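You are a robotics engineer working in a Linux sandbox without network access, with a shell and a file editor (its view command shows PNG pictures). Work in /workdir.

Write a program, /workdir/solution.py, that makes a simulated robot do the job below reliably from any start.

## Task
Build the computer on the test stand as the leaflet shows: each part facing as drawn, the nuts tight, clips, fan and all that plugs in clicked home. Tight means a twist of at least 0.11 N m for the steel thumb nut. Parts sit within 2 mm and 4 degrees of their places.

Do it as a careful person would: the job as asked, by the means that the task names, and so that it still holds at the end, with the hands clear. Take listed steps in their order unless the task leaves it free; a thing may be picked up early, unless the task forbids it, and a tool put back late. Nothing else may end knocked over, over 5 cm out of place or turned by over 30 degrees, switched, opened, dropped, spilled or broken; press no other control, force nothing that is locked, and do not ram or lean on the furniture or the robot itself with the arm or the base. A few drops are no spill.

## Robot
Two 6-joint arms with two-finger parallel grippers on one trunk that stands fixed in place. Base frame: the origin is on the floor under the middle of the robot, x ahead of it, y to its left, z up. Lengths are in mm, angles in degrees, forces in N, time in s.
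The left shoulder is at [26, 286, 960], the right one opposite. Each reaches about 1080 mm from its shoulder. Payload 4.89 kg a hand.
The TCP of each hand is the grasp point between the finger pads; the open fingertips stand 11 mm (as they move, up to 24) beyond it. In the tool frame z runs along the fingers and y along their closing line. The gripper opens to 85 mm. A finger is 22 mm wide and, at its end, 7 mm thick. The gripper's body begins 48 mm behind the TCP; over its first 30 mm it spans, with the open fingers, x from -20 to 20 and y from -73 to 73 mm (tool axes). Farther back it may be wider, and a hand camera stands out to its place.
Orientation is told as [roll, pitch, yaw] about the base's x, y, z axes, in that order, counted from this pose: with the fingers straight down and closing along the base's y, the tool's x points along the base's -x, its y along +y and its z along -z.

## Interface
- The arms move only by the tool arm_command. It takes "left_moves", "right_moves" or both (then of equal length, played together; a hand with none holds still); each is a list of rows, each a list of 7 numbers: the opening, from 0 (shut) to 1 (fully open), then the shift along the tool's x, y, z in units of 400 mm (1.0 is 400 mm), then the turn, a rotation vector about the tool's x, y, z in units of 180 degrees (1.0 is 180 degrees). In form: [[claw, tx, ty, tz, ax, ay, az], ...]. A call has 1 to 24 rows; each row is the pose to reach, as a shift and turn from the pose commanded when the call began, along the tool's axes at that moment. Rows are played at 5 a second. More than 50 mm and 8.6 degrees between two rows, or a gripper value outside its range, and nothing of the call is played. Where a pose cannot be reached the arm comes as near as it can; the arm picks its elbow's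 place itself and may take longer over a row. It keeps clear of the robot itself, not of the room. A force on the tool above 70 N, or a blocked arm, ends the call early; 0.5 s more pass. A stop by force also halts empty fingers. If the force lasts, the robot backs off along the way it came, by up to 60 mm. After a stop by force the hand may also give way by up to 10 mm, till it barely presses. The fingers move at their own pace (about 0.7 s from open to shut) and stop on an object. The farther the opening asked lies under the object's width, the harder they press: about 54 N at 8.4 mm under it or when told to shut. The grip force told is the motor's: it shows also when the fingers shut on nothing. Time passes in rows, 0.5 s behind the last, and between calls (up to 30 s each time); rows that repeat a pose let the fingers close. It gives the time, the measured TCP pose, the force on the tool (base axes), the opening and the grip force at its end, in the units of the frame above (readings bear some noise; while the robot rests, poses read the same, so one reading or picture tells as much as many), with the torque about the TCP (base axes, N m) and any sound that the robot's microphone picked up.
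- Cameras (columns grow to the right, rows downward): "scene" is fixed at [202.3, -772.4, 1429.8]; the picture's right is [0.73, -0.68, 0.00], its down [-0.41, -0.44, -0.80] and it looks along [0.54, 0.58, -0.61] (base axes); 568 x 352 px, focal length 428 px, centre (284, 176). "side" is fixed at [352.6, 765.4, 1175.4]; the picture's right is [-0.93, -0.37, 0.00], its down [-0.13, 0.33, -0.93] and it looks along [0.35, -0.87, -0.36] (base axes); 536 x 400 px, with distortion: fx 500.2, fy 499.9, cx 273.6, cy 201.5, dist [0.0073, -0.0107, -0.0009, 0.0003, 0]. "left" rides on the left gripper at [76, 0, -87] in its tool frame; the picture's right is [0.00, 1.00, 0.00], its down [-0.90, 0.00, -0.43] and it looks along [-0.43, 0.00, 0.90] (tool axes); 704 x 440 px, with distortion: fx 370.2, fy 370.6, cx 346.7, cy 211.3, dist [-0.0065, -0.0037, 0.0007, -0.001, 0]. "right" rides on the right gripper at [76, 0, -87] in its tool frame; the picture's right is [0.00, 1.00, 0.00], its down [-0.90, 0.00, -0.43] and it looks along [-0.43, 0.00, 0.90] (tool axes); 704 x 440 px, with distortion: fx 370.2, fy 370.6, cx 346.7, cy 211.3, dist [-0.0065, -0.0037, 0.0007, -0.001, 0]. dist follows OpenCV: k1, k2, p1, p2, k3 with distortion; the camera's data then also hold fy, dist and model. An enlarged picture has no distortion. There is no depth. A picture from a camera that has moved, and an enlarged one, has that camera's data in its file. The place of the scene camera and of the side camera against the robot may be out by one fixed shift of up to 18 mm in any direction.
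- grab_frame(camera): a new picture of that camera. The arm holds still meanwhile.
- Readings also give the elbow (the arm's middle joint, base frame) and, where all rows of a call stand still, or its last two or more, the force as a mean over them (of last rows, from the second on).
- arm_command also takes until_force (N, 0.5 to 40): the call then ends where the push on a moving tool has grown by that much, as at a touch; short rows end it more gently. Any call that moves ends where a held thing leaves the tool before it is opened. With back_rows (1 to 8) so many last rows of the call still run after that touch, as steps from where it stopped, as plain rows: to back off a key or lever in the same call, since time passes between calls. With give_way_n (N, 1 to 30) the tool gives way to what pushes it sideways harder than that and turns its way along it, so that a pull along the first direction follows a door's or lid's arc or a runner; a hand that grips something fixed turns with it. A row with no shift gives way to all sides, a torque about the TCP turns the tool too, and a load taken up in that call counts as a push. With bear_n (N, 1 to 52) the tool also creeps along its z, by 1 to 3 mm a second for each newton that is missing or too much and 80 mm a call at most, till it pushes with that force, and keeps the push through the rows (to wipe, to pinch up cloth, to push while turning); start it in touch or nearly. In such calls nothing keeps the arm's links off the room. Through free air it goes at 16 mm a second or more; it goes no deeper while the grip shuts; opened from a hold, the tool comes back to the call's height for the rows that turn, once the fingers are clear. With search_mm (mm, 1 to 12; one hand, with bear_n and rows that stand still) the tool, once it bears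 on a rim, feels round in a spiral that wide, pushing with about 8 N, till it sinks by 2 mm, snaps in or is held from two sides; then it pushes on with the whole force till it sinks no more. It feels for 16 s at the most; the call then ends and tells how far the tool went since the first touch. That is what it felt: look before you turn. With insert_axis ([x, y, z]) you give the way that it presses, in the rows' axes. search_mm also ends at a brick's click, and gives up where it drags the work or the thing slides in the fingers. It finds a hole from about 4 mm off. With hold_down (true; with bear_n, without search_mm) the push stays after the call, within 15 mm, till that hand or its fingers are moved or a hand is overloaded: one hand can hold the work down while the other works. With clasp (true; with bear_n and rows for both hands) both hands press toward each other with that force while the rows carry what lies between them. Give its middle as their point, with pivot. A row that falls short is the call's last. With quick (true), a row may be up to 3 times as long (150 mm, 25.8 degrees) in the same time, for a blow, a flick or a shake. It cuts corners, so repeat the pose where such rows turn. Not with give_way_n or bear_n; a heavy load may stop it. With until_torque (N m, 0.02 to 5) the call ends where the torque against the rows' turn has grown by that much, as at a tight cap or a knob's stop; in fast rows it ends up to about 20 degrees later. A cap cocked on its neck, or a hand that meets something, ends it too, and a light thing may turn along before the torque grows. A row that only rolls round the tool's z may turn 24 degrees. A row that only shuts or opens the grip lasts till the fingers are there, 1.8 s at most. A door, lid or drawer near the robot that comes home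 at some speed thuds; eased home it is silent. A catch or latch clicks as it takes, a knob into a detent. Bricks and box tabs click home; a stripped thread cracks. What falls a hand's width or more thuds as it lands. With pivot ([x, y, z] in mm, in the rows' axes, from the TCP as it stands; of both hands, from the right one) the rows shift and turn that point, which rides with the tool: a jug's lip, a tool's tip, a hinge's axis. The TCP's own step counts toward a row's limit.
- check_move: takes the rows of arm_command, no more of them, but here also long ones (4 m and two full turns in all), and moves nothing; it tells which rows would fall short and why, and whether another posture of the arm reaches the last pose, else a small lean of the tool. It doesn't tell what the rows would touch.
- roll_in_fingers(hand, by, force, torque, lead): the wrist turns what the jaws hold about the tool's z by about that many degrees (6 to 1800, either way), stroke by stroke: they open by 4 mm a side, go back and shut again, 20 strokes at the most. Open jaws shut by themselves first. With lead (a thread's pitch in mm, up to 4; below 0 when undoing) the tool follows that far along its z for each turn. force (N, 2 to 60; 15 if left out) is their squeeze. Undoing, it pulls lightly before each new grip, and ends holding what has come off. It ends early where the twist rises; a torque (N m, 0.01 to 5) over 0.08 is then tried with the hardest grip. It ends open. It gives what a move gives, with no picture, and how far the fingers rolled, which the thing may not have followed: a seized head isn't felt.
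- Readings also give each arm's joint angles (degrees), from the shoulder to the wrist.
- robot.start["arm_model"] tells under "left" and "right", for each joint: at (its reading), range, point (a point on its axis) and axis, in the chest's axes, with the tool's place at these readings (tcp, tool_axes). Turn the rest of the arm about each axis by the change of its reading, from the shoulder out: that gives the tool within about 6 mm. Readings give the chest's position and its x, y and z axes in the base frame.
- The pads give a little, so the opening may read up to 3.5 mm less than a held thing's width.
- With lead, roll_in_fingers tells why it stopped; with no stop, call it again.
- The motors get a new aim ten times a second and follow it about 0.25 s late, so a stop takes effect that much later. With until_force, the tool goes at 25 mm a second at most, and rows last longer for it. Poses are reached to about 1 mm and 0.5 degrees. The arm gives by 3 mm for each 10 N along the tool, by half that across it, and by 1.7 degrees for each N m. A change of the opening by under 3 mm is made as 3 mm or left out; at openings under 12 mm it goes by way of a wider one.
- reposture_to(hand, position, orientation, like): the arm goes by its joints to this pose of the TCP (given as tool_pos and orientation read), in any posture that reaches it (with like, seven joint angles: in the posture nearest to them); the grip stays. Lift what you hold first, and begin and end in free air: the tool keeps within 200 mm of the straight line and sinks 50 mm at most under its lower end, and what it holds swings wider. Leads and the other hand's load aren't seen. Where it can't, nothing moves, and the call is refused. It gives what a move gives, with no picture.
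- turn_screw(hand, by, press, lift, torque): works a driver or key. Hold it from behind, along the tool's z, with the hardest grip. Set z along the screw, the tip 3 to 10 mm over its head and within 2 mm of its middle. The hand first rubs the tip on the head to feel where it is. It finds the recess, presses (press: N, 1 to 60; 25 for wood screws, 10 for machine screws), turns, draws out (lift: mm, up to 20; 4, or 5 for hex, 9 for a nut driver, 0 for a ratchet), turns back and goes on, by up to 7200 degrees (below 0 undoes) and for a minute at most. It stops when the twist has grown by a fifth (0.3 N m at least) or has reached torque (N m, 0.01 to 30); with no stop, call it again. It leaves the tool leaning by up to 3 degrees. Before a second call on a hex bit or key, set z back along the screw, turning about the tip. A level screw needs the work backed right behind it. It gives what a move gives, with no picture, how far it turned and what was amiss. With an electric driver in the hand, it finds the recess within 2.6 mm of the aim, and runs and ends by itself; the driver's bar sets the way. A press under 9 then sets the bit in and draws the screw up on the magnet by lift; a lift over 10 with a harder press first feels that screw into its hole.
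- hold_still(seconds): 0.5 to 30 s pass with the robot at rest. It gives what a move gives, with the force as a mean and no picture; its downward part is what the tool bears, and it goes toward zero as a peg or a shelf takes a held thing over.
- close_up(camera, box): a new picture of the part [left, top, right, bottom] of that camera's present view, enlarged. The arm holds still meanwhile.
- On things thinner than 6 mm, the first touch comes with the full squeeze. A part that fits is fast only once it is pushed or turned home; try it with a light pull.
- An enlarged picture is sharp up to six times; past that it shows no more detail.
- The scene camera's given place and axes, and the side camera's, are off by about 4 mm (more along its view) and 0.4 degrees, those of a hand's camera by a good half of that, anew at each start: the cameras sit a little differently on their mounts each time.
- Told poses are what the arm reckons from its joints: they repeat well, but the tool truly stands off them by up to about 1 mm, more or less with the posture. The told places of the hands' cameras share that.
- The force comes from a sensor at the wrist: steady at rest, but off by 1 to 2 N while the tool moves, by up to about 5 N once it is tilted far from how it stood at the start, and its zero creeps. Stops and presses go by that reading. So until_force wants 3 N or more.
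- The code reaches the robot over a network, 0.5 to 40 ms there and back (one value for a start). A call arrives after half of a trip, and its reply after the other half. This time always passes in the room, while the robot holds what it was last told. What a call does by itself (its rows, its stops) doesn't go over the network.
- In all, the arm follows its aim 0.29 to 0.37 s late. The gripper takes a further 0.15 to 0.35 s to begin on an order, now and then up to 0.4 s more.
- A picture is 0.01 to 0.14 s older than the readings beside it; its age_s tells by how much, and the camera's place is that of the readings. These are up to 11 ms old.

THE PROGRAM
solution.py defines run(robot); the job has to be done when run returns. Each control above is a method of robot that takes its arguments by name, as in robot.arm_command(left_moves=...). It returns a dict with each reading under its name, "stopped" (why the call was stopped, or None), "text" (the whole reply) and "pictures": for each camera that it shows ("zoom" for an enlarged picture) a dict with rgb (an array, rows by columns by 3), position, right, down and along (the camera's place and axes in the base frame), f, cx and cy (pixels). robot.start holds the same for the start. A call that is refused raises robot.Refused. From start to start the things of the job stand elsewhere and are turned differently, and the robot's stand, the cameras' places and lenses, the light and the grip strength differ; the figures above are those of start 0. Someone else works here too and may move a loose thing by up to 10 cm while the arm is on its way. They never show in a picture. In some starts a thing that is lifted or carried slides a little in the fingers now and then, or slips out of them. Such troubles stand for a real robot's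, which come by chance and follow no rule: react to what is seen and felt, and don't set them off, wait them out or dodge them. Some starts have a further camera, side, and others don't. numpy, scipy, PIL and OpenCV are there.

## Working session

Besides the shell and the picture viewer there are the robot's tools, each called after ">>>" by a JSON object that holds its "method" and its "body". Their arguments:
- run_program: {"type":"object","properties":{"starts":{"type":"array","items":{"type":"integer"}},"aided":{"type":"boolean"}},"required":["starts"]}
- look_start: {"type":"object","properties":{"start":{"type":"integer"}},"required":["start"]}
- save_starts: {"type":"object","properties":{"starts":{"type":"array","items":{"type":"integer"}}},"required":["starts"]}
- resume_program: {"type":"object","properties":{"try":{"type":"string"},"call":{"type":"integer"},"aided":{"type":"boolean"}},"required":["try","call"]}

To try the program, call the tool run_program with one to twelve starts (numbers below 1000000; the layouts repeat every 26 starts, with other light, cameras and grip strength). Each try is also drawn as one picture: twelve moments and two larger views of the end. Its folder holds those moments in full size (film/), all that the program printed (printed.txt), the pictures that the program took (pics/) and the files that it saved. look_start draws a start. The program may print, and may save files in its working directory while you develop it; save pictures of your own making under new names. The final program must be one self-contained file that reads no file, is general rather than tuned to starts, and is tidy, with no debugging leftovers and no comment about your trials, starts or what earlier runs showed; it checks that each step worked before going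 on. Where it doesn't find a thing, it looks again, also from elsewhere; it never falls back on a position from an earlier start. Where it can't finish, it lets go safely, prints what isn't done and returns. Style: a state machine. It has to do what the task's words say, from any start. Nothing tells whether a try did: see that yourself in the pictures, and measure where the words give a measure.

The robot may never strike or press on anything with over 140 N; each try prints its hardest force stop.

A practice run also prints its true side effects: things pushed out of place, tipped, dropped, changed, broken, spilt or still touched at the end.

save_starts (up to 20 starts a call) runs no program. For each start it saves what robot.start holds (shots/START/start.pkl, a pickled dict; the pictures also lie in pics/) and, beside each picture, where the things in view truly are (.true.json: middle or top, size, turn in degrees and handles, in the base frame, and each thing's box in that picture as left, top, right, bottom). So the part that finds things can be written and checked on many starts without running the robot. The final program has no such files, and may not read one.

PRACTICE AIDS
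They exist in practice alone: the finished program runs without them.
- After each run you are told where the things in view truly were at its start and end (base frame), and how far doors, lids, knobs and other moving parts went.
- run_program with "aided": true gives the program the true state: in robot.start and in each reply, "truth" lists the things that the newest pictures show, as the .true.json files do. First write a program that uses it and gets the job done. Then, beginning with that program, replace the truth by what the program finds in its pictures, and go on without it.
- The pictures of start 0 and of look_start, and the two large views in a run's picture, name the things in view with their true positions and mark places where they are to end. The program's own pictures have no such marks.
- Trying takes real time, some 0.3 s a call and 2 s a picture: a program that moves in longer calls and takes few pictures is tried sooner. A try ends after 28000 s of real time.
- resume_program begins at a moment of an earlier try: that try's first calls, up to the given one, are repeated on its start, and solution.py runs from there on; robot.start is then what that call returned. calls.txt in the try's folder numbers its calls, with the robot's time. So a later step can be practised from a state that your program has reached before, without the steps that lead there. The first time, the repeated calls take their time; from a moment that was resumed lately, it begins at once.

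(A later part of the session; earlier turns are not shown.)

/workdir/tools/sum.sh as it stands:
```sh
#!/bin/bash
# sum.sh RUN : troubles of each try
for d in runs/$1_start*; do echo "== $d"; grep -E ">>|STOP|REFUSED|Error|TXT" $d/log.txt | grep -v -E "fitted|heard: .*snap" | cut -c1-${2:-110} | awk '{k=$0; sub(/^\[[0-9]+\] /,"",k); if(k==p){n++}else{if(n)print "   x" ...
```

```bash
cd /workdir && bash tools/sum.sh 040 130
```

```text
== runs/040_start34
[122] >> pick: the fingers did not shut on the part as planned
[566]      seek [1.4 0.2 1.3] [-0.6  0.4 -0.2] F [-1.   1.4 -0.9] STOPPED
[748]      seek [ 0.3 -0.   5.1] [-0.3  0.3 -0.1] F [-1.6  1.1  1.8] STOPPED
[750]      seek [ 0.3 -0.   5.1] [-0.3  0.3 -0.1] F [-0.6  1.3  1.1] STOPPED
[788]      seek [0.4 0.1 5.1] [-0.1  0.3 -0.2] F [-0.9  1.1  0.9] STOPPED
[790]      seek [0.4 0.1 5.1] [-0.1  0.2 -0.2] F [-1.   1.   1.6] STOPPED
[958] >> pass_over: the fingers did not shut on the part as planned
== runs/040_start36
[525] >> insert: the processor has slid in the fingers
[565] >> pick: the fingers did not shut on the part as planned
[587] STOP stopped in row 5 (right hand): the held thing left the tool; the commanded pose is now the measured one
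[587] >> insert: the right arm was stopped: stopped in row 5 (right hand): the held thing left the tool; the commanded pose is now
[770]      seek [0.2 0.3 5.8] [ 0.2  0.5 -0. ] F [-2.   0.   1.3] STOPPED
[772]      seek [0.2 0.3 5.7] [ 0.2  0.5 -0. ] F [-1.1  0.2  1.3] STOPPED
[796] STOP stopped in row 3 (right hand): the force on the tool passed its limit at 95 N (the readings are from after the stop); t
[796] TXT stops so far: 1, the hardest at 95 N
[796]      at [1.5 0.1 0.1] [ 0.1  0.2 -0. ] F [-3.6 -1.4  4.3] STOPPED
[797] TXT stops so far: 1, the hardest at 95 N
   x27
[830]      seek [ 0.1  0.5 10.5] [-0.1  0.1 -0.1] F [-3.1 -0.1  1.8] STOPPED
[831] TXT stops so far: 1, the hardest at 95 N
   x2
[832]      seek [-0.1  0.3 10.7] [ 0.1  0.  -0.1] F [-1.6 -1.1  1.6] STOPPED
[833] TXT stops so far: 1, the hardest at 95 N
   x144
[1017] STOP stopped in row 1 (right hand): the held thing left the tool; the commanded pose is now the measured one
[1017] TXT stops so far: 1, the hardest at 95 N
[1017] >> pass_over: the right arm was stopped: stopped in row 1 (right hand): the held thing left the tool; the commanded pose is
[1018] TXT stops so far: 1, the hardest at 95 N
   x33
[1059] >> pick: the coin cell is no longer where it was
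[1060] TXT stops so far: 1, the hardest at 95 N
   x20
== runs/040_start37
[384] STOP stopped in row 7 (left hand): the held thing left the tool; the commanded pose is now the measured one
[612]      seek [1.3 0.6 1.9] [-0.   0.2  0.3] F [0.6 1.5 0.1] STOPPED
[791]      seek [ 0.3  0.1 10.6] [ 0.  -0.  -0.3] F [-1.8  0.4 -1. ] STOPPED
[793]      seek [ 0.2 -0.1 10.9] [ 0.2 -0.1 -0.2] F [ 0.7  1.  -0.4] STOPPED
[795]      seek [ 0.2 -0.6 11. ] [ 0.2 -0.   0.2] F [-1.4  1.1  0.1] STOPPED
[829]      seek [ 0.2 -0.7 10.1] [0.8 0.1 0.2] F [-0.2  1.9 -0.8] STOPPED
[833]      seek [0.9 0.8 8.2] [0.1 0.9 0.2] F [-0.3  0.3 -1.5] STOPPED
[895] >> check: the memory module is not in its seat
[906] STOP stopped in row 5 (right hand): the held thing left the tool; the commanded pose is now the measured one
[906] >> pick: the right arm was stopped: stopped in row 5 (right hand): the held thing left the tool; the commanded pose is now t
[915] >> insert: the memory module is not in the hand as it should be
   x2
[997] >> check: the memory module is not in its seat
[1007] TXT heard: pop
[1024]      seek [0.3 1.5 5.5] [-0.8  0.6 -0.3] F [ 0.8  0.7 -1.4] STOPPED
[1026]      seek [0.4 0.6 5.7] [ 0.2  0.6 -0.1] F [-0.1  2.1  0.1] STOPPED
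[1028]      seek [0.3 0.3 5.6] [ 0.4  0.5 -0.2] F [ 1.3  2.3 -1. ] STOPPED
== runs/040_start39
[746]      seek [0.5 1.3 9.9] [ 0.2 -0.1 -0.7] F [-1.1  1.3  0.9] STOPPED
[748]      seek [ 0.2  1.3 10. ] [ 0.3 -0.1 -0.6] F [1.  2.  1.2] STOPPED
[793]      seek [-0.   1.1 11.9] [-0.1 -0.  -0.1] F [-1.   1.6  0.9] STOPPED
[795]      seek [-0.1  0.7 12. ] [ 0.2 -0.  -0.1] F [1.5 2.3 1.7] STOPPED
[799] >> insert: the memory module stands 6.3 mm over its seat
[818]      seek [0.  0.8 9.9] [-0.1 -0.1 -0.2] F [-0.3  2.2  2. ] STOPPED
[820]      seek [-0.1  0.5  9.9] [ 0.1 -0.2 -0.2] F [1.8 2.3 1.6] STOPPED
[823] >> insert: the memory module stands 9.8 mm over its seat
[844]      seek [0.1 0.5 5.4] [-0.2  0.2 -0.2] F [-0.3  1.5  2.3] STOPPED
[846]      seek [0.1 0.2 5.6] [-0.1  0.1 -0.2] F [1.  2.2 0.6] STOPPED
[906] >> check: the memory module is not in its seat
[916] TXT heard: pop
[934]      seek [0.4 0.2 6.2] [-0.1  0.1 -0.1] F [-0.1  1.5  0.1] STOPPED
[936]      seek [ 0.2 -0.   6.2] [-0.   0.  -0.1] F [1.  1.6 1.4] STOPPED
[939] >> insert: the memory module stands 6.0 mm over its seat
[957]      seek [-0.4  0.7 11.1] [ 0.1  0.1 -0.2] F [0.3 1.1 1.7] STOPPED
[959]      seek [-0.5  0.4 11.1] [ 0.4 -0.  -0.2] F [3.1 1.5 1.8] STOPPED
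[962] >> insert: the memory module stands 11.0 mm over its seat
[981]      seek [ 0.4 -0.  10.4] [-0.2  0.4 -0.1] F [-0.4  0.9  1.4] STOPPED
[983]      seek [ 0.4 -0.1 10.4] [-0.1  0.4 -0.1] F [2.5 1.3 0.9] STOPPED
[986] >> insert: the memory module stands 7.8 mm over its seat
[1005]      seek [ 0.5  0.9 10.8] [-0.   0.3 -0.1] F [-1.2  1.   1.2] STOPPED
[1007]      seek [ 0.2  0.5 11. ] [ 0.3  0.1 -0.2] F [1.5 1.1 1.8] STOPPED
[1216] >> pick: the coin cell is no longer where it was
== runs/040_start40
[301] >> pick: the fingers did not shut on the part as planned
[433] STOP stopped in row 7 (left hand): the held thing left the tool; the commanded pose is now the measured one
   x2
[565] >> tighten: the nut does not get tight
[636] STOP stopped in row 7 (left hand): the held thing left the tool; the commanded pose is now the measured one
[638] STOP stopped in row 15 (left hand): the held thing left the tool; the commanded pose is now the measured one
[690] STOP stopped in row 7 (left hand): the held thing left the tool; the commanded pose is now the measured one
[1189]      seek [ 0.4 -0.4  4.6] [0.5 0.1 0.1] F [-0.5 -0.4  0.1] STOPPED
[1193]      seek [0.4 0.1 4.3] [-0.   0.1  0.2] F [-0.4 -0.9  1.6] STOPPED
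[1195]      seek [0.3 0.1 4.3] [-0.  -0.3  0.2] F [-0.7 -0.7  0.6] STOPPED
[1233]      seek [0.  0.1 5.1] [ 0.1  0.1 -0.3] F [-2.8 -1.   4.1] STOPPED
[1235]      seek [-0.1  0.1  5. ] [ 0.  -0.  -0.2] F [ 0.4 -0.6  1.4] STOPPED
[1259] STOP stopped in row 3 (right hand): the force on the tool passed its limit at 93 N (the readings are from after the stop); 
[1259] TXT stops so far: 1, the hardest at 93 N
[1259]      at [ 0.5 -1.6  0.1] [-0.5  0.2  0.1] F [-2.3 -0.3  4.8] STOPPED
[1260] TXT stops so far: 1, the hardest at 93 N
   x28
[1295] >> check: the memory module is not in its seat
[1296] TXT stops so far: 1, the hardest at 93 N
   x6
[1305] TXT heard: pop
[1305] TXT stops so far: 1, the hardest at 93 N
   x17
[1323]      seek [-0.2  0.6  4.8] [-0.1 -0.  -0.2] F [-1.8 -0.6  2. ] STOPPED
[1324] TXT stops so far: 1, the hardest at 93 N
   x2
[1325]      seek [-0.4  0.3  5. ] [-0.1 -0.2 -0.2] F [-0.9 -0.4  0. ] STOPPED
[1326] TXT stops so far: 1, the hardest at 93 N
   x19
[1349] STOP stopped in row 3 (right hand): the force on the tool passed its limit at 106 N (the readings are from after the stop);
[1349] TXT stops so far: 2, the hardest at 106 N
[1349]      at [ 0.6 -0.2 -0.4] [-0.2  0.2  0.2] F [-2.3 -0.3  3.8] STOPPED
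[1350] TXT stops so far: 2, the hardest at 106 N
   x184
== runs/040_start41
[737]      seek [-0.3 -0.2  5.4] [0.5 0.2 0.1] F [0.4 1.2 0.4] STOPPED
[741]      seek [-0.3  0.2  5.3] [0.  0.2 0.1] F [0.1 0.7 0.9] STOPPED
[743]      seek [-0.3  0.2  5.3] [0.  0.2 0.1] F [ 1.3  0.8 -0.9] STOPPED
[780]      seek [ 0.2 -1.   5.9] [ 1.   0.3 -0.3] F [0.3 1.7 0.6] STOPPED
[784]      seek [0.2 0.9 5.6] [-0.1  0.1 -0.4] F [-0.2  0.5 -0.5] STOPPED
[786]      seek [0.1 0.5 5.6] [ 0.1  0.1 -0.3] F [1.4 1.1 0.1] STOPPED
== runs/040_start43
[575] >> tighten: the nut does not get tight
[843]      seek [1.2 0.5 1.8] [-0.4  0.1 -0.2] F [0.8 0.  1.5] STOPPED
[1029]      seek [0.3 0.5 5.2] [-0.7  0.4 -0.1] F [ 1.7 -1.2  2.4] STOPPED
[1031]      seek [0.2 0.1 5.2] [-0.   0.4 -0.1] F [ 0.4 -0.3  2.9] STOPPED
[1033]      seek [0.2 0.  5.2] [ 0.1  0.4 -0.1] F [2.2 0.1 2. ] STOPPED
[1071]      seek [-0.2  1.5 10.3] [0.2 0.1 0.3] F [-0.5 -0.4  1.9] STOPPED
[1073]      seek [-0.1  0.4 10.7] [ 0.6 -0.3  0.2] F [ 0.9 -0.8  1.7] STOPPED
== runs/040_start44
[196]      seek [-0.4  2.1 -0.7] [ 0.1  0.1 -0. ] F [ 0.2 -0.1  0.5] STOPPED
[261]      seek [-1.4  0.9  0.9] [-0.1 -0.2  0.2] F [ 0.5 -0.9  2.8] STOPPED
[416] >> tighten: the nut is not on its stud
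[423] >> check: the thumb nut is not in its seat
[467]      seek [-2.   0.6 -0.1] [-0.3 -0.3 -0.1] F [ 1.4 -0.3  1.4] STOPPED
[788]      seek [-0.1 -0.1  4.9] [ 0.6  0.  -0.1] F [0.5 0.  1.4] STOPPED
[792]      seek [-0.   0.3  4.8] [-0.   0.1 -0.1] F [-0.1  0.2  3.3] STOPPED
[794]      seek [-0.   0.3  4.8] [ 0.1  0.1 -0.1] F [0.6 0.3 2.7] STOPPED
[831]      seek [0.7 0.5 5.4] [0.  0.1 0.2] F [-0.2 -0.5  2.4] STOPPED
[833]      seek [0.6 0.3 5.4] [ 0.2 -0.   0.2] F [ 2.  -0.8  2.6] STOPPED
== runs/040_start45
[236]      seek [-2.   0.2  0.1] [-0.1  0.2 -0.1] F [ 0.5 -0.2  0.9] STOPPED
[296]      seek [-1.9  0.9  0.8] [-0.2 -0.   0.1] F [-0.4 -1.   0. ] STOPPED
[449]      seek [-1.6 -0.3  0.2] [ 0.2 -0.2  0.1] F [ 0.4 -0.7  2. ] STOPPED
[496] STOP stopped in row 18 (right hand): the held thing left the tool; the commanded pose is now the measured one
[496] >> insert: the right arm was stopped: stopped in row 18 (right hand): the held thing left the tool; the commanded pose is no
[640] >> locate: no hand gets at the thumb nut
   x6
[822] >> pick: the fingers did not shut on the part as planned
   x4
[874] >> no thumb nut was found
[874] >> not done: thumb nut, processor, storage stick, cooler, cooler clip, cooler clip, fan, memory module, memory module, power
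== runs/040_start46
[742]      seek [ 0.2 -0.1  5.1] [ 0.3  0.1 -0. ] F [0.9 0.6 2.1] STOPPED
[746]      seek [0.2 0.3 5. ] [-0.2  0.2 -0. ] F [-0.4  0.3  1.5] STOPPED
[748]      seek [0.2 0.3 4.9] [-0.2  0.1 -0. ] F [0.9 0.1 0.9] STOPPED
[787]      seek [-0.3  0.1  5. ] [-0.3  0.3  0.2] F [-0.1  0.3  0.2] STOPPED
[789]      seek [-0.3 -0.   5. ] [-0.2  0.3  0.2] F [0.7 0.6 1. ] STOPPED
[913] >> pass_over: there is no clear way for the left arm
   x4
[1075] >> pick: the coin cell is no longer where it was
[1100]      seek [-0.3 -0.8  4.8] [-0.   0.3  0.1] F [0.4 0.3 4.2] STOPPED
```

```bash
cd /workdir; ls; wc -l src/*.py; cat tools/sum.sh; ls runs 2>/dev/null | tail -5; df -h . | tail -1; nproc; free -g
```

```text
cfg.py
exp
old
pics
runs
shots
solution.py
src
start0
tools
v
   136 src/a_geom.py
    76 src/b_kin.py
   140 src/c_solid.py
   234 src/d_models.py
   300 src/e_fit.py
    85 src/f_clear.py
   231 src/g_kinds.py
   219 src/h_detect.py
   285 src/i_scene.py
   184 src/j_arm.py
   105 src/k_travel.py
    31 src/l_calib.py
   388 src/m_plan.py
   162 src/n_crew.py
   330 src/o_hands.py
   266 src/p_job.py
  3172 total
#!/bin/bash
# sum.sh RUN : troubles of each try
for d in runs/$1_start*; do echo "== $d"; grep -E ">>|STOP|REFUSED|Error|TXT" $d/log.txt | grep -v -E "fitted|heard: .*snap" | cut -c1-${2:-110} | awk '{k=$0; sub(/^\[[0-9]+\] /,"",k); if(k==p){n++}else{if(n)print "   x" n+1; print; n=0}; p=k} END{if(n)print "   x" n+1}'; done
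040_start41
040_start43
040_start44
040_start45
040_start46
/dev/vda        252G   11G   71G  14% /
2
               total        used        free      shared  buff/cache   available
Mem:               3           0           3           0           0           3
Swap:              0           0           0
```

```bash
cd /workdir; cat src/o_hands.py
```

```text
# ----------------------------------------------------------------------------
# Handling: picking up, laying down, passing over, fitting, pressing and tightening.
# ----------------------------------------------------------------------------

TOUCH, WIGGLE = 4.0, 1.3
THREAD_START = 4.3
THREAD_TURN = 2150.0
NUT_OPENING = NUT_WIDTH + 5
SNUG, TIGHT = 0.12, 0.3


class Push:
    """A hand that bears down on a point of a part, on its way to a goal."""

    def __init__(self, arm, goal, point):
        self.arm, self.goal, self.point = arm, goal, point
        self.snaps, self.centre = arm.snaps, vec(0, 0, 0)

    @property
    def clicked(self):
        return self.arm.snaps > self.snaps

    @property
    def height(self):
        return self.arm.pose[2, 3] - self.goal[2, 3]

    def _aim(self, force):
        offset = self.centre + self.height * EZ
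        return self.arm.bearing(shifted(self.goal, offset), self.point + offset, -force * EZ)

    def bear(self, forces, low, wiggle=0.0):
        """Push with growing forces, each for as long as the part sinks, till a click or till it is low enough."""
        ring = wiggle * direction(np.arange(0, 360, 45))
        for force in forces:
            before = np.inf
            while low < self.height < before - 1.2 and not self.clicked:
                before, aim = self.height, self._aim(force)
                if self.arm.play([aim, *shifted(aim, ring[:8 * bool(wiggle)]), aim, aim]) and not self.clicked:
                    raise Trouble("the push was stopped")

    def seek(self, headings):
        """Slide the part outward along headings, under a light push, till it sinks.  Tells whether it is in a hole."""
        start, held = self.height, 0
        for angle in headings:
            aim = self._aim(7)
            self.arm.follow([aim] * 2)
            self.arm.play(shifted(aim, direction(angle) * vec(1, 2, 3, 4, 4)[:, None]), until_force=8)
            place = (self.arm.pose[:3, 3] - self.goal[:3, 3]) * (1, 1, 0)
            if self.height < start - 0.9 or self.clicked:
                self.centre = place
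                return True
            held += length(place - self.centre) < 1.6
            if held == 4:
                return True
        return False

    def ease(self):
        self.arm.follow([self._aim(0.5)] * 2)


class Twist:
    """A hand that turns a nut on its stud.  The arm gives to the nut in each grip, which shows better where the stud is."""

    def __init__(self, arm, tool, centre):
        self.arm, self.tool, self.centre = arm, tool, centre
        self.step = 22.5 if angle_between(tool[:3, 2], -EZ) < 0.1 else 7.5

    def _arc(self, start, end, step):
        angles = np.linspace(start, end, math.ceil(abs(end - start) / step) + 1)
        return [turned(self.tool, EZ, -angle, self.centre) for angle in angles]

    def _follow_the_nut(self):
        closing = self.arm.pose[:3, 1] * (1, 1, 0)
        shift = 0.7 * closing * ((self.arm.pose[:3, 3] - self.centre) @ closing)
        self.tool, self.centre = shifted(self.tool, shift), self.centre + shift

    def stroke(self, angle, firmly):
        """Go back, grip and turn.  Tells whether the nut withstood: a light twist, or firmly gripped a tight nut's."""
        arm = self.arm
        back = [arm.aim] + self._arc((heading(self.tool[:3, 1]) - heading(arm.aim[:3, 1]) + 45) % 360 - 45, 0, self.step)
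        arm.follow(back + [self.tool] * 3, [NUT_OPENING] * (len(back) + 1) + [0 if firmly else NUT_WIDTH - 3.5] * 2)
        if not arm.grips(NUT_WIDTH - 1):
            raise Trouble("the nut is not on its stud")
        self._follow_the_nut()
        if max(distance(arm.pose, arm.aim)) > 2:
            arm.aim = arm.pose
        stop = arm.play(self._arc(0, angle, 3 if firmly else self.step), until_torque=TIGHT if firmly else SNUG)
        self._follow_the_nut()
        return stop is not None


class Crew(Lookout):
    """Handles the parts.  Each skill checks its outcome and raises Trouble where that is wrong."""

    @property
    def holder(self):
        return next((arm for arm in self.arms if arm.grasp), None)

    def widest(self, tool, grasp, margins=(14, 10, 7)):
        """The widest useful opening for which there is room round a grasp and on the way to it."""
        tools = backed(tool, vec(0, 8, 18, 30)[:, None])
        obstacles = Boxes.joined([self.scene.obstacles([grasp.thing]), Boxes.at(grasp.thing.kind.shape.hull, tool @ grasp.hold)])
        openings = np.minimum(grasp.width + vec(*margins), FULL_OPENING)
        roomy = (opening for opening in openings if Boxes.at(finger_spans(opening), tools, 0).gaps(obstacles, 1)[0] > 0.8
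                 and Boxes.at(body_spans(opening), tools, 0).gaps(self.scene.obstacles([grasp.thing]), 3)[0] > 2)
        return next(roomy, min(grasp.width + 4.5, FULL_OPENING))

    def _close_in(self, arm, tool, grasp):
        """Feel the way from before a thing to its grasp and shut the fingers; they draw back again if that fails."""
        opening = arm.asked
        arm.settle(backed(tool, APPROACH - 10))
        short = 0.0
        if arm.feel(tool, 6):
            short = (tool[:3, 3] - arm.pose[:3, 3]) @ tool[:3, 2]
            arm.follow([backed(arm.pose, 0.8)] * 2)
        if short < 2.5:
            arm.set_opening(0)
            if arm.grips(grasp.width, grasp.exact):
                return
        arm.let_go(opening)
        raise Trouble("the fingers met something on their way" if short >= 2.5 else "the fingers did not shut on the part as planned")

    def pick(self, way):
        arm, grasp, thing = way.arm, way.grasp, way.grasp.thing
        kind, placed = thing.kind, way.tool @ grasp.hold
        trust = 0.7 ** len(thing.failed_grasps)
        thing.failed_grasps.append(way.tool)
        self.travel(arm, backed(way.tool, APPROACH), self.widest(way.tool, grasp))
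        views, others = [arm.look(thing.centre, kind.shape.radius + 14)], self.scene.occluders(kind, placed, thing)
        fit = fit_shape(kind.shape, placed, views, 2.5, (placed, stiffness(0.8, 0.8)), others)
        if fit.count > 25 and judge(kind, fit.pose, views, others) < 0.45 * trust * min(thing.score, 0.8):
            raise Trouble(f"the {kind.name} is no longer where it was")
        self._close_in(arm, fit.pose @ inverse(grasp.hold), grasp)
        arm.grasp, thing.held, thing.pose = grasp, True, fit.pose
        arm.draw_back(EZ, LIFT)
        if not arm.grips(grasp.width, grasp.exact):
            raise Trouble(f"the {kind.name} did not come along")
        thing.failed_grasps.pop()

    def nudge(self, way, thing):
        """Set shut fingertips down behind a thing and push it over the bench."""
        arm = way.arm
        thing.failed_grasps.append(way.tool)
        self.travel(arm, backed(way.tool, 25), 0)
        arm.settle(backed(way.tool, 22))
        if arm.feel(backed(way.tool, -0.5), TOUCH, 3):
            arm.follow([shifted(arm.pose, EZ)] * 2)
        start = arm.aim
        arm.feel(shifted(start, way.shift), 12)
        way_gone = (arm.pose[:3, 3] - start[:3, 3]) @ unit(way.shift)
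        thing.pose, thing.exact = shifted(thing.pose, max(way_gone - 4, 0) * unit(way.shift)), False
        arm.draw_back(-unit(way.shift), 4)
        arm.draw_back(-arm.aim[:3, 2], 25)

    def still_holds(self, arm):
        """Whether a hand has its thing; the opening tells, but for thin things, which have to be seen."""
        grasp, kind = arm.grasp, arm.grasp.thing.kind
        if arm.opening > 1.5 or grasp.width > 7:
            return arm.opening > 1.5
        views = [arm.look(apply(arm.held_pose, kind.shape.centre), kind.shape.radius + 10)]
        return self._fit_held(arm.pose, grasp, views, ())[0] > POSSIBLE

    def put_down(self, way):
        arm, thing = way.arm, way.grasp.thing
        self.travel(arm, shifted(way.tool, 18 * EZ))
        if arm.feel(shifted(way.tool, -8 * EZ), TOUCH):
            arm.follow([shifted(arm.pose, 0.7 * EZ)] * 2)
        thing.failed_grasps = []
        arm.let_go(self.widest(arm.pose, way.grasp))

    def lay_off(self, arm):
        """Get rid of a held thing: on a free spot, or else gently on whatever is under it."""
        try:
            way = self.planner.way_down(arm, arm.grasp, arm.grasp.thing.pose)
            if way:
                self.put_down(way)
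        finally:
            if arm.grasp:
                arm.feel(shifted(arm.aim, (self.scene.level - arm.aim[2, 3]) * EZ), TOUCH)
                arm.let_go(min(arm.opening + 12, FULL_OPENING))

    @staticmethod
    def _fit_held(tool, grasp, views, others):
        """Fit a held thing to views, nearby first and then as if it had slid.  Gives (score, pose)."""
        kind, start = grasp.thing.kind, tool @ grasp.hold
        results = []
        for reach, shift, turn in ((3, (1.5, 0.5, 1.5), (1.5, 3, 1.5)), (10, (6, 0.7, 6), (3, 12, 3))):
            placed = fit_shape(kind.shape, start, views, reach, (start, stiffness(shift, turn, tool)), others, budget=350).pose
            results.append((judge(kind, placed, views, others) * (0.93 if results else 1), placed))
            if results[0][0] > 0.7:
                break
        return max(results, key=lambda result: result[0])

    def pass_over(self, way):
        """Bring a held thing to a meeting place, where the other hand takes it."""
        taker, giver, thing = way.arm, self.other(way.arm), way.grasp.thing
        shape, giving = thing.kind.shape, giver.grasp
        self.travel(giver, way.tool @ way.grasp.hold @ inverse(giving.hold))
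        self.travel(taker, backed(way.tool, APPROACH + 10), self.widest(way.tool, way.grasp))
        views = [arm.look(apply(giver.held_pose, shape.centre), shape.radius + 14) for arm in (taker, giver)]
        views[0].blockers += giver.hand()
        score, placed = self._fit_held(giver.pose, giving, views, ())
        if score < POSSIBLE:
            raise Trouble(f"the {thing.kind.name} is not in the hand as it should be")
        shift, turn = distance(placed, giver.held_pose)
        giving.hold = inverse(giver.pose) @ placed
        if shift > 5 or turn > 7:
            raise Trouble(f"the {thing.kind.name} has slid in the fingers")
        placed = fit_shape(shape, placed, views[:1], 2, (placed, stiffness(0.8, 0.5))).pose
        self._close_in(taker, placed @ inverse(way.grasp.hold), way.grasp)
        giver.grasp, taker.grasp = None, way.grasp
        giver.let_go(self.widest(giver.pose, giving))
        if not taker.grips(way.grasp.width):
            raise Trouble(f"the {thing.kind.name} was lost between the hands")

    def _measure(self, arm, base, seat):
        """See a held part over its seat with both cameras and correct its hold.  Gives the seat as this arm reckons it."""
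        grasp, kind, watcher = arm.grasp, arm.grasp.thing.kind, self.other(arm)
        point = (seat[:3, 3] + apply(arm.held_pose, kind.shape.centre)) / 2
        half = max(48, 0.9 * kind.shape.radius)
        views = [arm.look(point, half)]
        held = [(kind.shape, arm.held_pose)]
        targets = np.vstack([apply(arm.held_pose, kind.shape.corners[::2] * 0.8), seat[:3, 3] + kind.entry * EZ])
        own_side, near_side = heading(views[0].position - point), heading(watcher.kinematics.base - point)
        sides = sorted((own_side + 90, own_side - 90), key=lambda side: abs(wrap(side - near_side)))
        for side in [near_side - 40, near_side + 40] if kind is BOARD else [near_side + np.clip(wrap(sides[0] - near_side), -50, 50)]:
            view = self.observe(watcher, point, half, (52, side, 200 + kind.shape.radius), targets)
            if view:
                view.blockers += arm.hand()
                views.append(view)
        self.park(watcher)
        corrections = [self.register(view, base, seat[:3, 3], held) for view in views]
        tool, others = corrections[0] @ arm.pose, self.scene.occluders(kind, arm.held_pose)
        score, placed = self._fit_held(tool, grasp, views, others)
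        if score < POSSIBLE:
            raise Trouble(f"the {kind.name} is not in the hand as it should be")
        rivals = [(judge(kind, rival, views, others), rival) for rival in look_alikes(kind, placed)]
        placed = max([(1.2 * score, placed)] + rivals, key=lambda result: result[0])[1]
        grasp.hold = inverse(tool) @ placed
        return inverse(corrections[0]) @ seat

    def insert(self, way, base):
        """Bring a held part into its seat and let it go.  Tells whether it clicked."""
        arm, grasp, kind = way.arm, way.grasp, way.grasp.thing.kind
        self.travel(arm, shifted(way.tool, (kind.entry + HOVER + 6) * EZ))
        expected, seat = grasp.hold, way.tool @ grasp.hold
        seat = self._measure(arm, base, seat)
        shift, turn = distance(expected, grasp.hold)
        if turn > 12 or ((shift > 2.5 or turn > 4) and not self.planner.way_in(arm, grasp, seat)):
            raise Trouble(f"the {kind.name} has slid in the fingers")
        if kind.turns == ROUND:
            seat = pose(seat[:3, 3], rot_between(arm.held_pose[:3, 2], seat[:3, 2]) @ arm.held_pose[:3, :3])
        goal = shifted(seat, THREAD_START * (kind is NUT) * EZ) @ inverse(grasp.hold)
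        arm.settle(shifted(seat @ inverse(grasp.hold), (kind.entry + 3) * EZ))
        push, low = Push(arm, goal, seat[:3, 3]), -3 if kind.clicks else 0.7
        arm.feel(shifted(goal, -4 * EZ), TOUCH, 3)
        push.bear((9, 14), low, WIGGLE)
        found = push.clicked or push.height < (2.6 if kind.clicks else 1.4)
        if not found and push.seek(heading(seat[:3, 0]) + vec(0, 180, 90, 270, 45, 225, 135, 315)):
            push.bear((9, 14), low, WIGGLE)
            found = push.height < (5.8 if kind.clicks else 2.2)
        if kind.clicks and (found or push.height < 5.4):
            push.bear((22, 30, 37, 43, 48), max(push.height - 5, low))
        if kind is NUT and found:
            push.bear((9,), -THREAD_START / 2)
        push.ease()
        if kind is NUT and push.height < -THREAD_START / 2:
            grasp.hold, grasp.thing.pose = (spun(NUT, placed, rot(EY, 180)) for placed in (grasp.hold, arm.held_pose))
            raise Trouble("the nut slides over the thread, so it is upside down")
        if not (found or push.clicked):
            raise Trouble(f"the {kind.name} stands {push.height:.1f} mm over its seat")
        arm.let_go(self.widest(arm.pose, grasp, (10, 7)))
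        return push.clicked

    def seat_error(self, thing, base, arm=None):
        """How a part stands off its seat: (sideways, height, turn); seen from where an arm is, or else from two sides."""
        kind, seat = thing.kind, thing.pose
        views = [arm.look(thing.centre, max(48, 0.9 * kind.shape.radius))] if arm else self.close_views(thing)
        for view in views:
            self.register(view, base, seat[:3, 3])
        others = self.scene.occluders(kind, seat, thing)
        prior = seat, stiffness((0.5, 0.5, 3) if arm else 3, (2, 2, 1.5) if arm else 5)
        placed = fit_shape(kind.shape, seat, views, 5, prior, others).pose
        if judge(kind, placed, views, others) < 0.3:
            return np.inf, np.inf, np.inf
        shift = placed[:3, 3] - seat[:3, 3]
        return length(shift[:2]), shift[2], angle_between(placed[:3, 2], seat[:3, 2]) if kind.turns == ROUND else distance(placed, seat)[1]

    def _come_over(self, arm, tool, opening, thing, base):
        """Bring a hand over a fitted part.  Gives what has to be done to poses there for this arm's reckoning."""
        self.travel(arm, shifted(tool, 14 * EZ), opening)
        return inverse(self.register(arm.look(thing.centre, 55), base, thing.pose[:3, 3]))

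    def press(self, thing, base):
        """Press a part home with shut fingertips.  Tells whether it clicked."""
        way = self.planner.way_to_press(thing)
        if not way:
            raise Trouble(f"no fingertip gets at the {thing.kind.name}")
        arm = way.arm
        correction = self._come_over(arm, way.tool, 0, thing, base)
        goal = correction @ way.tool
        arm.settle(shifted(goal, 11 * EZ))
        push = Push(arm, goal, apply(correction @ thing.pose, EZ * thing.kind.shape.high[2]))
        if arm.feel(shifted(goal, -5 * EZ), TOUCH, 3):
            push.bear((15, 27, 38, 47, 55) if thing.kind.clicks else (10,), -3)
            push.ease()
        arm.draw_back(EZ, 20)
        return push.clicked

    def tighten(self, nut, base):
        """Turn a nut down its stud, stroke by stroke, until it withstands a firm twist.  Gives the way that did it."""
        cost, tool, stroke, arm = min(((*self.planner.strokes(arm, nut), arm) for arm in self.arms), key=lambda arc: arc[0])
        if not np.isfinite(cost):
            raise Trouble("no hand can turn the nut")
        centre = apply(self._come_over(arm, tool, NUT_OPENING, nut, base), nut.pose[:3, 3])
        tool = shifted(tool, centre - nut.pose[:3, 3])
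        twist = Twist(arm, tool, centre)
        arm.settle(shifted(tool, 14 * EZ))
        try:
            if arm.feel(tool, 6) and arm.pose[2, 3] > tool[2, 3] + 2.5:
                raise Trouble("the fingers met something beside the nut")
            for _ in range(math.ceil(2 * THREAD_TURN / stroke)):
                if twist.stroke(stroke, firmly=False) and all(twist.stroke(min(stroke, arc), firmly=True) for arc in (60, 30)):
                    return Way(cost, arm, tool, None)
            raise Trouble("the nut does not get tight")
        finally:
            arm.aim = arm.pose
            arm.let_go(NUT_OPENING)
```

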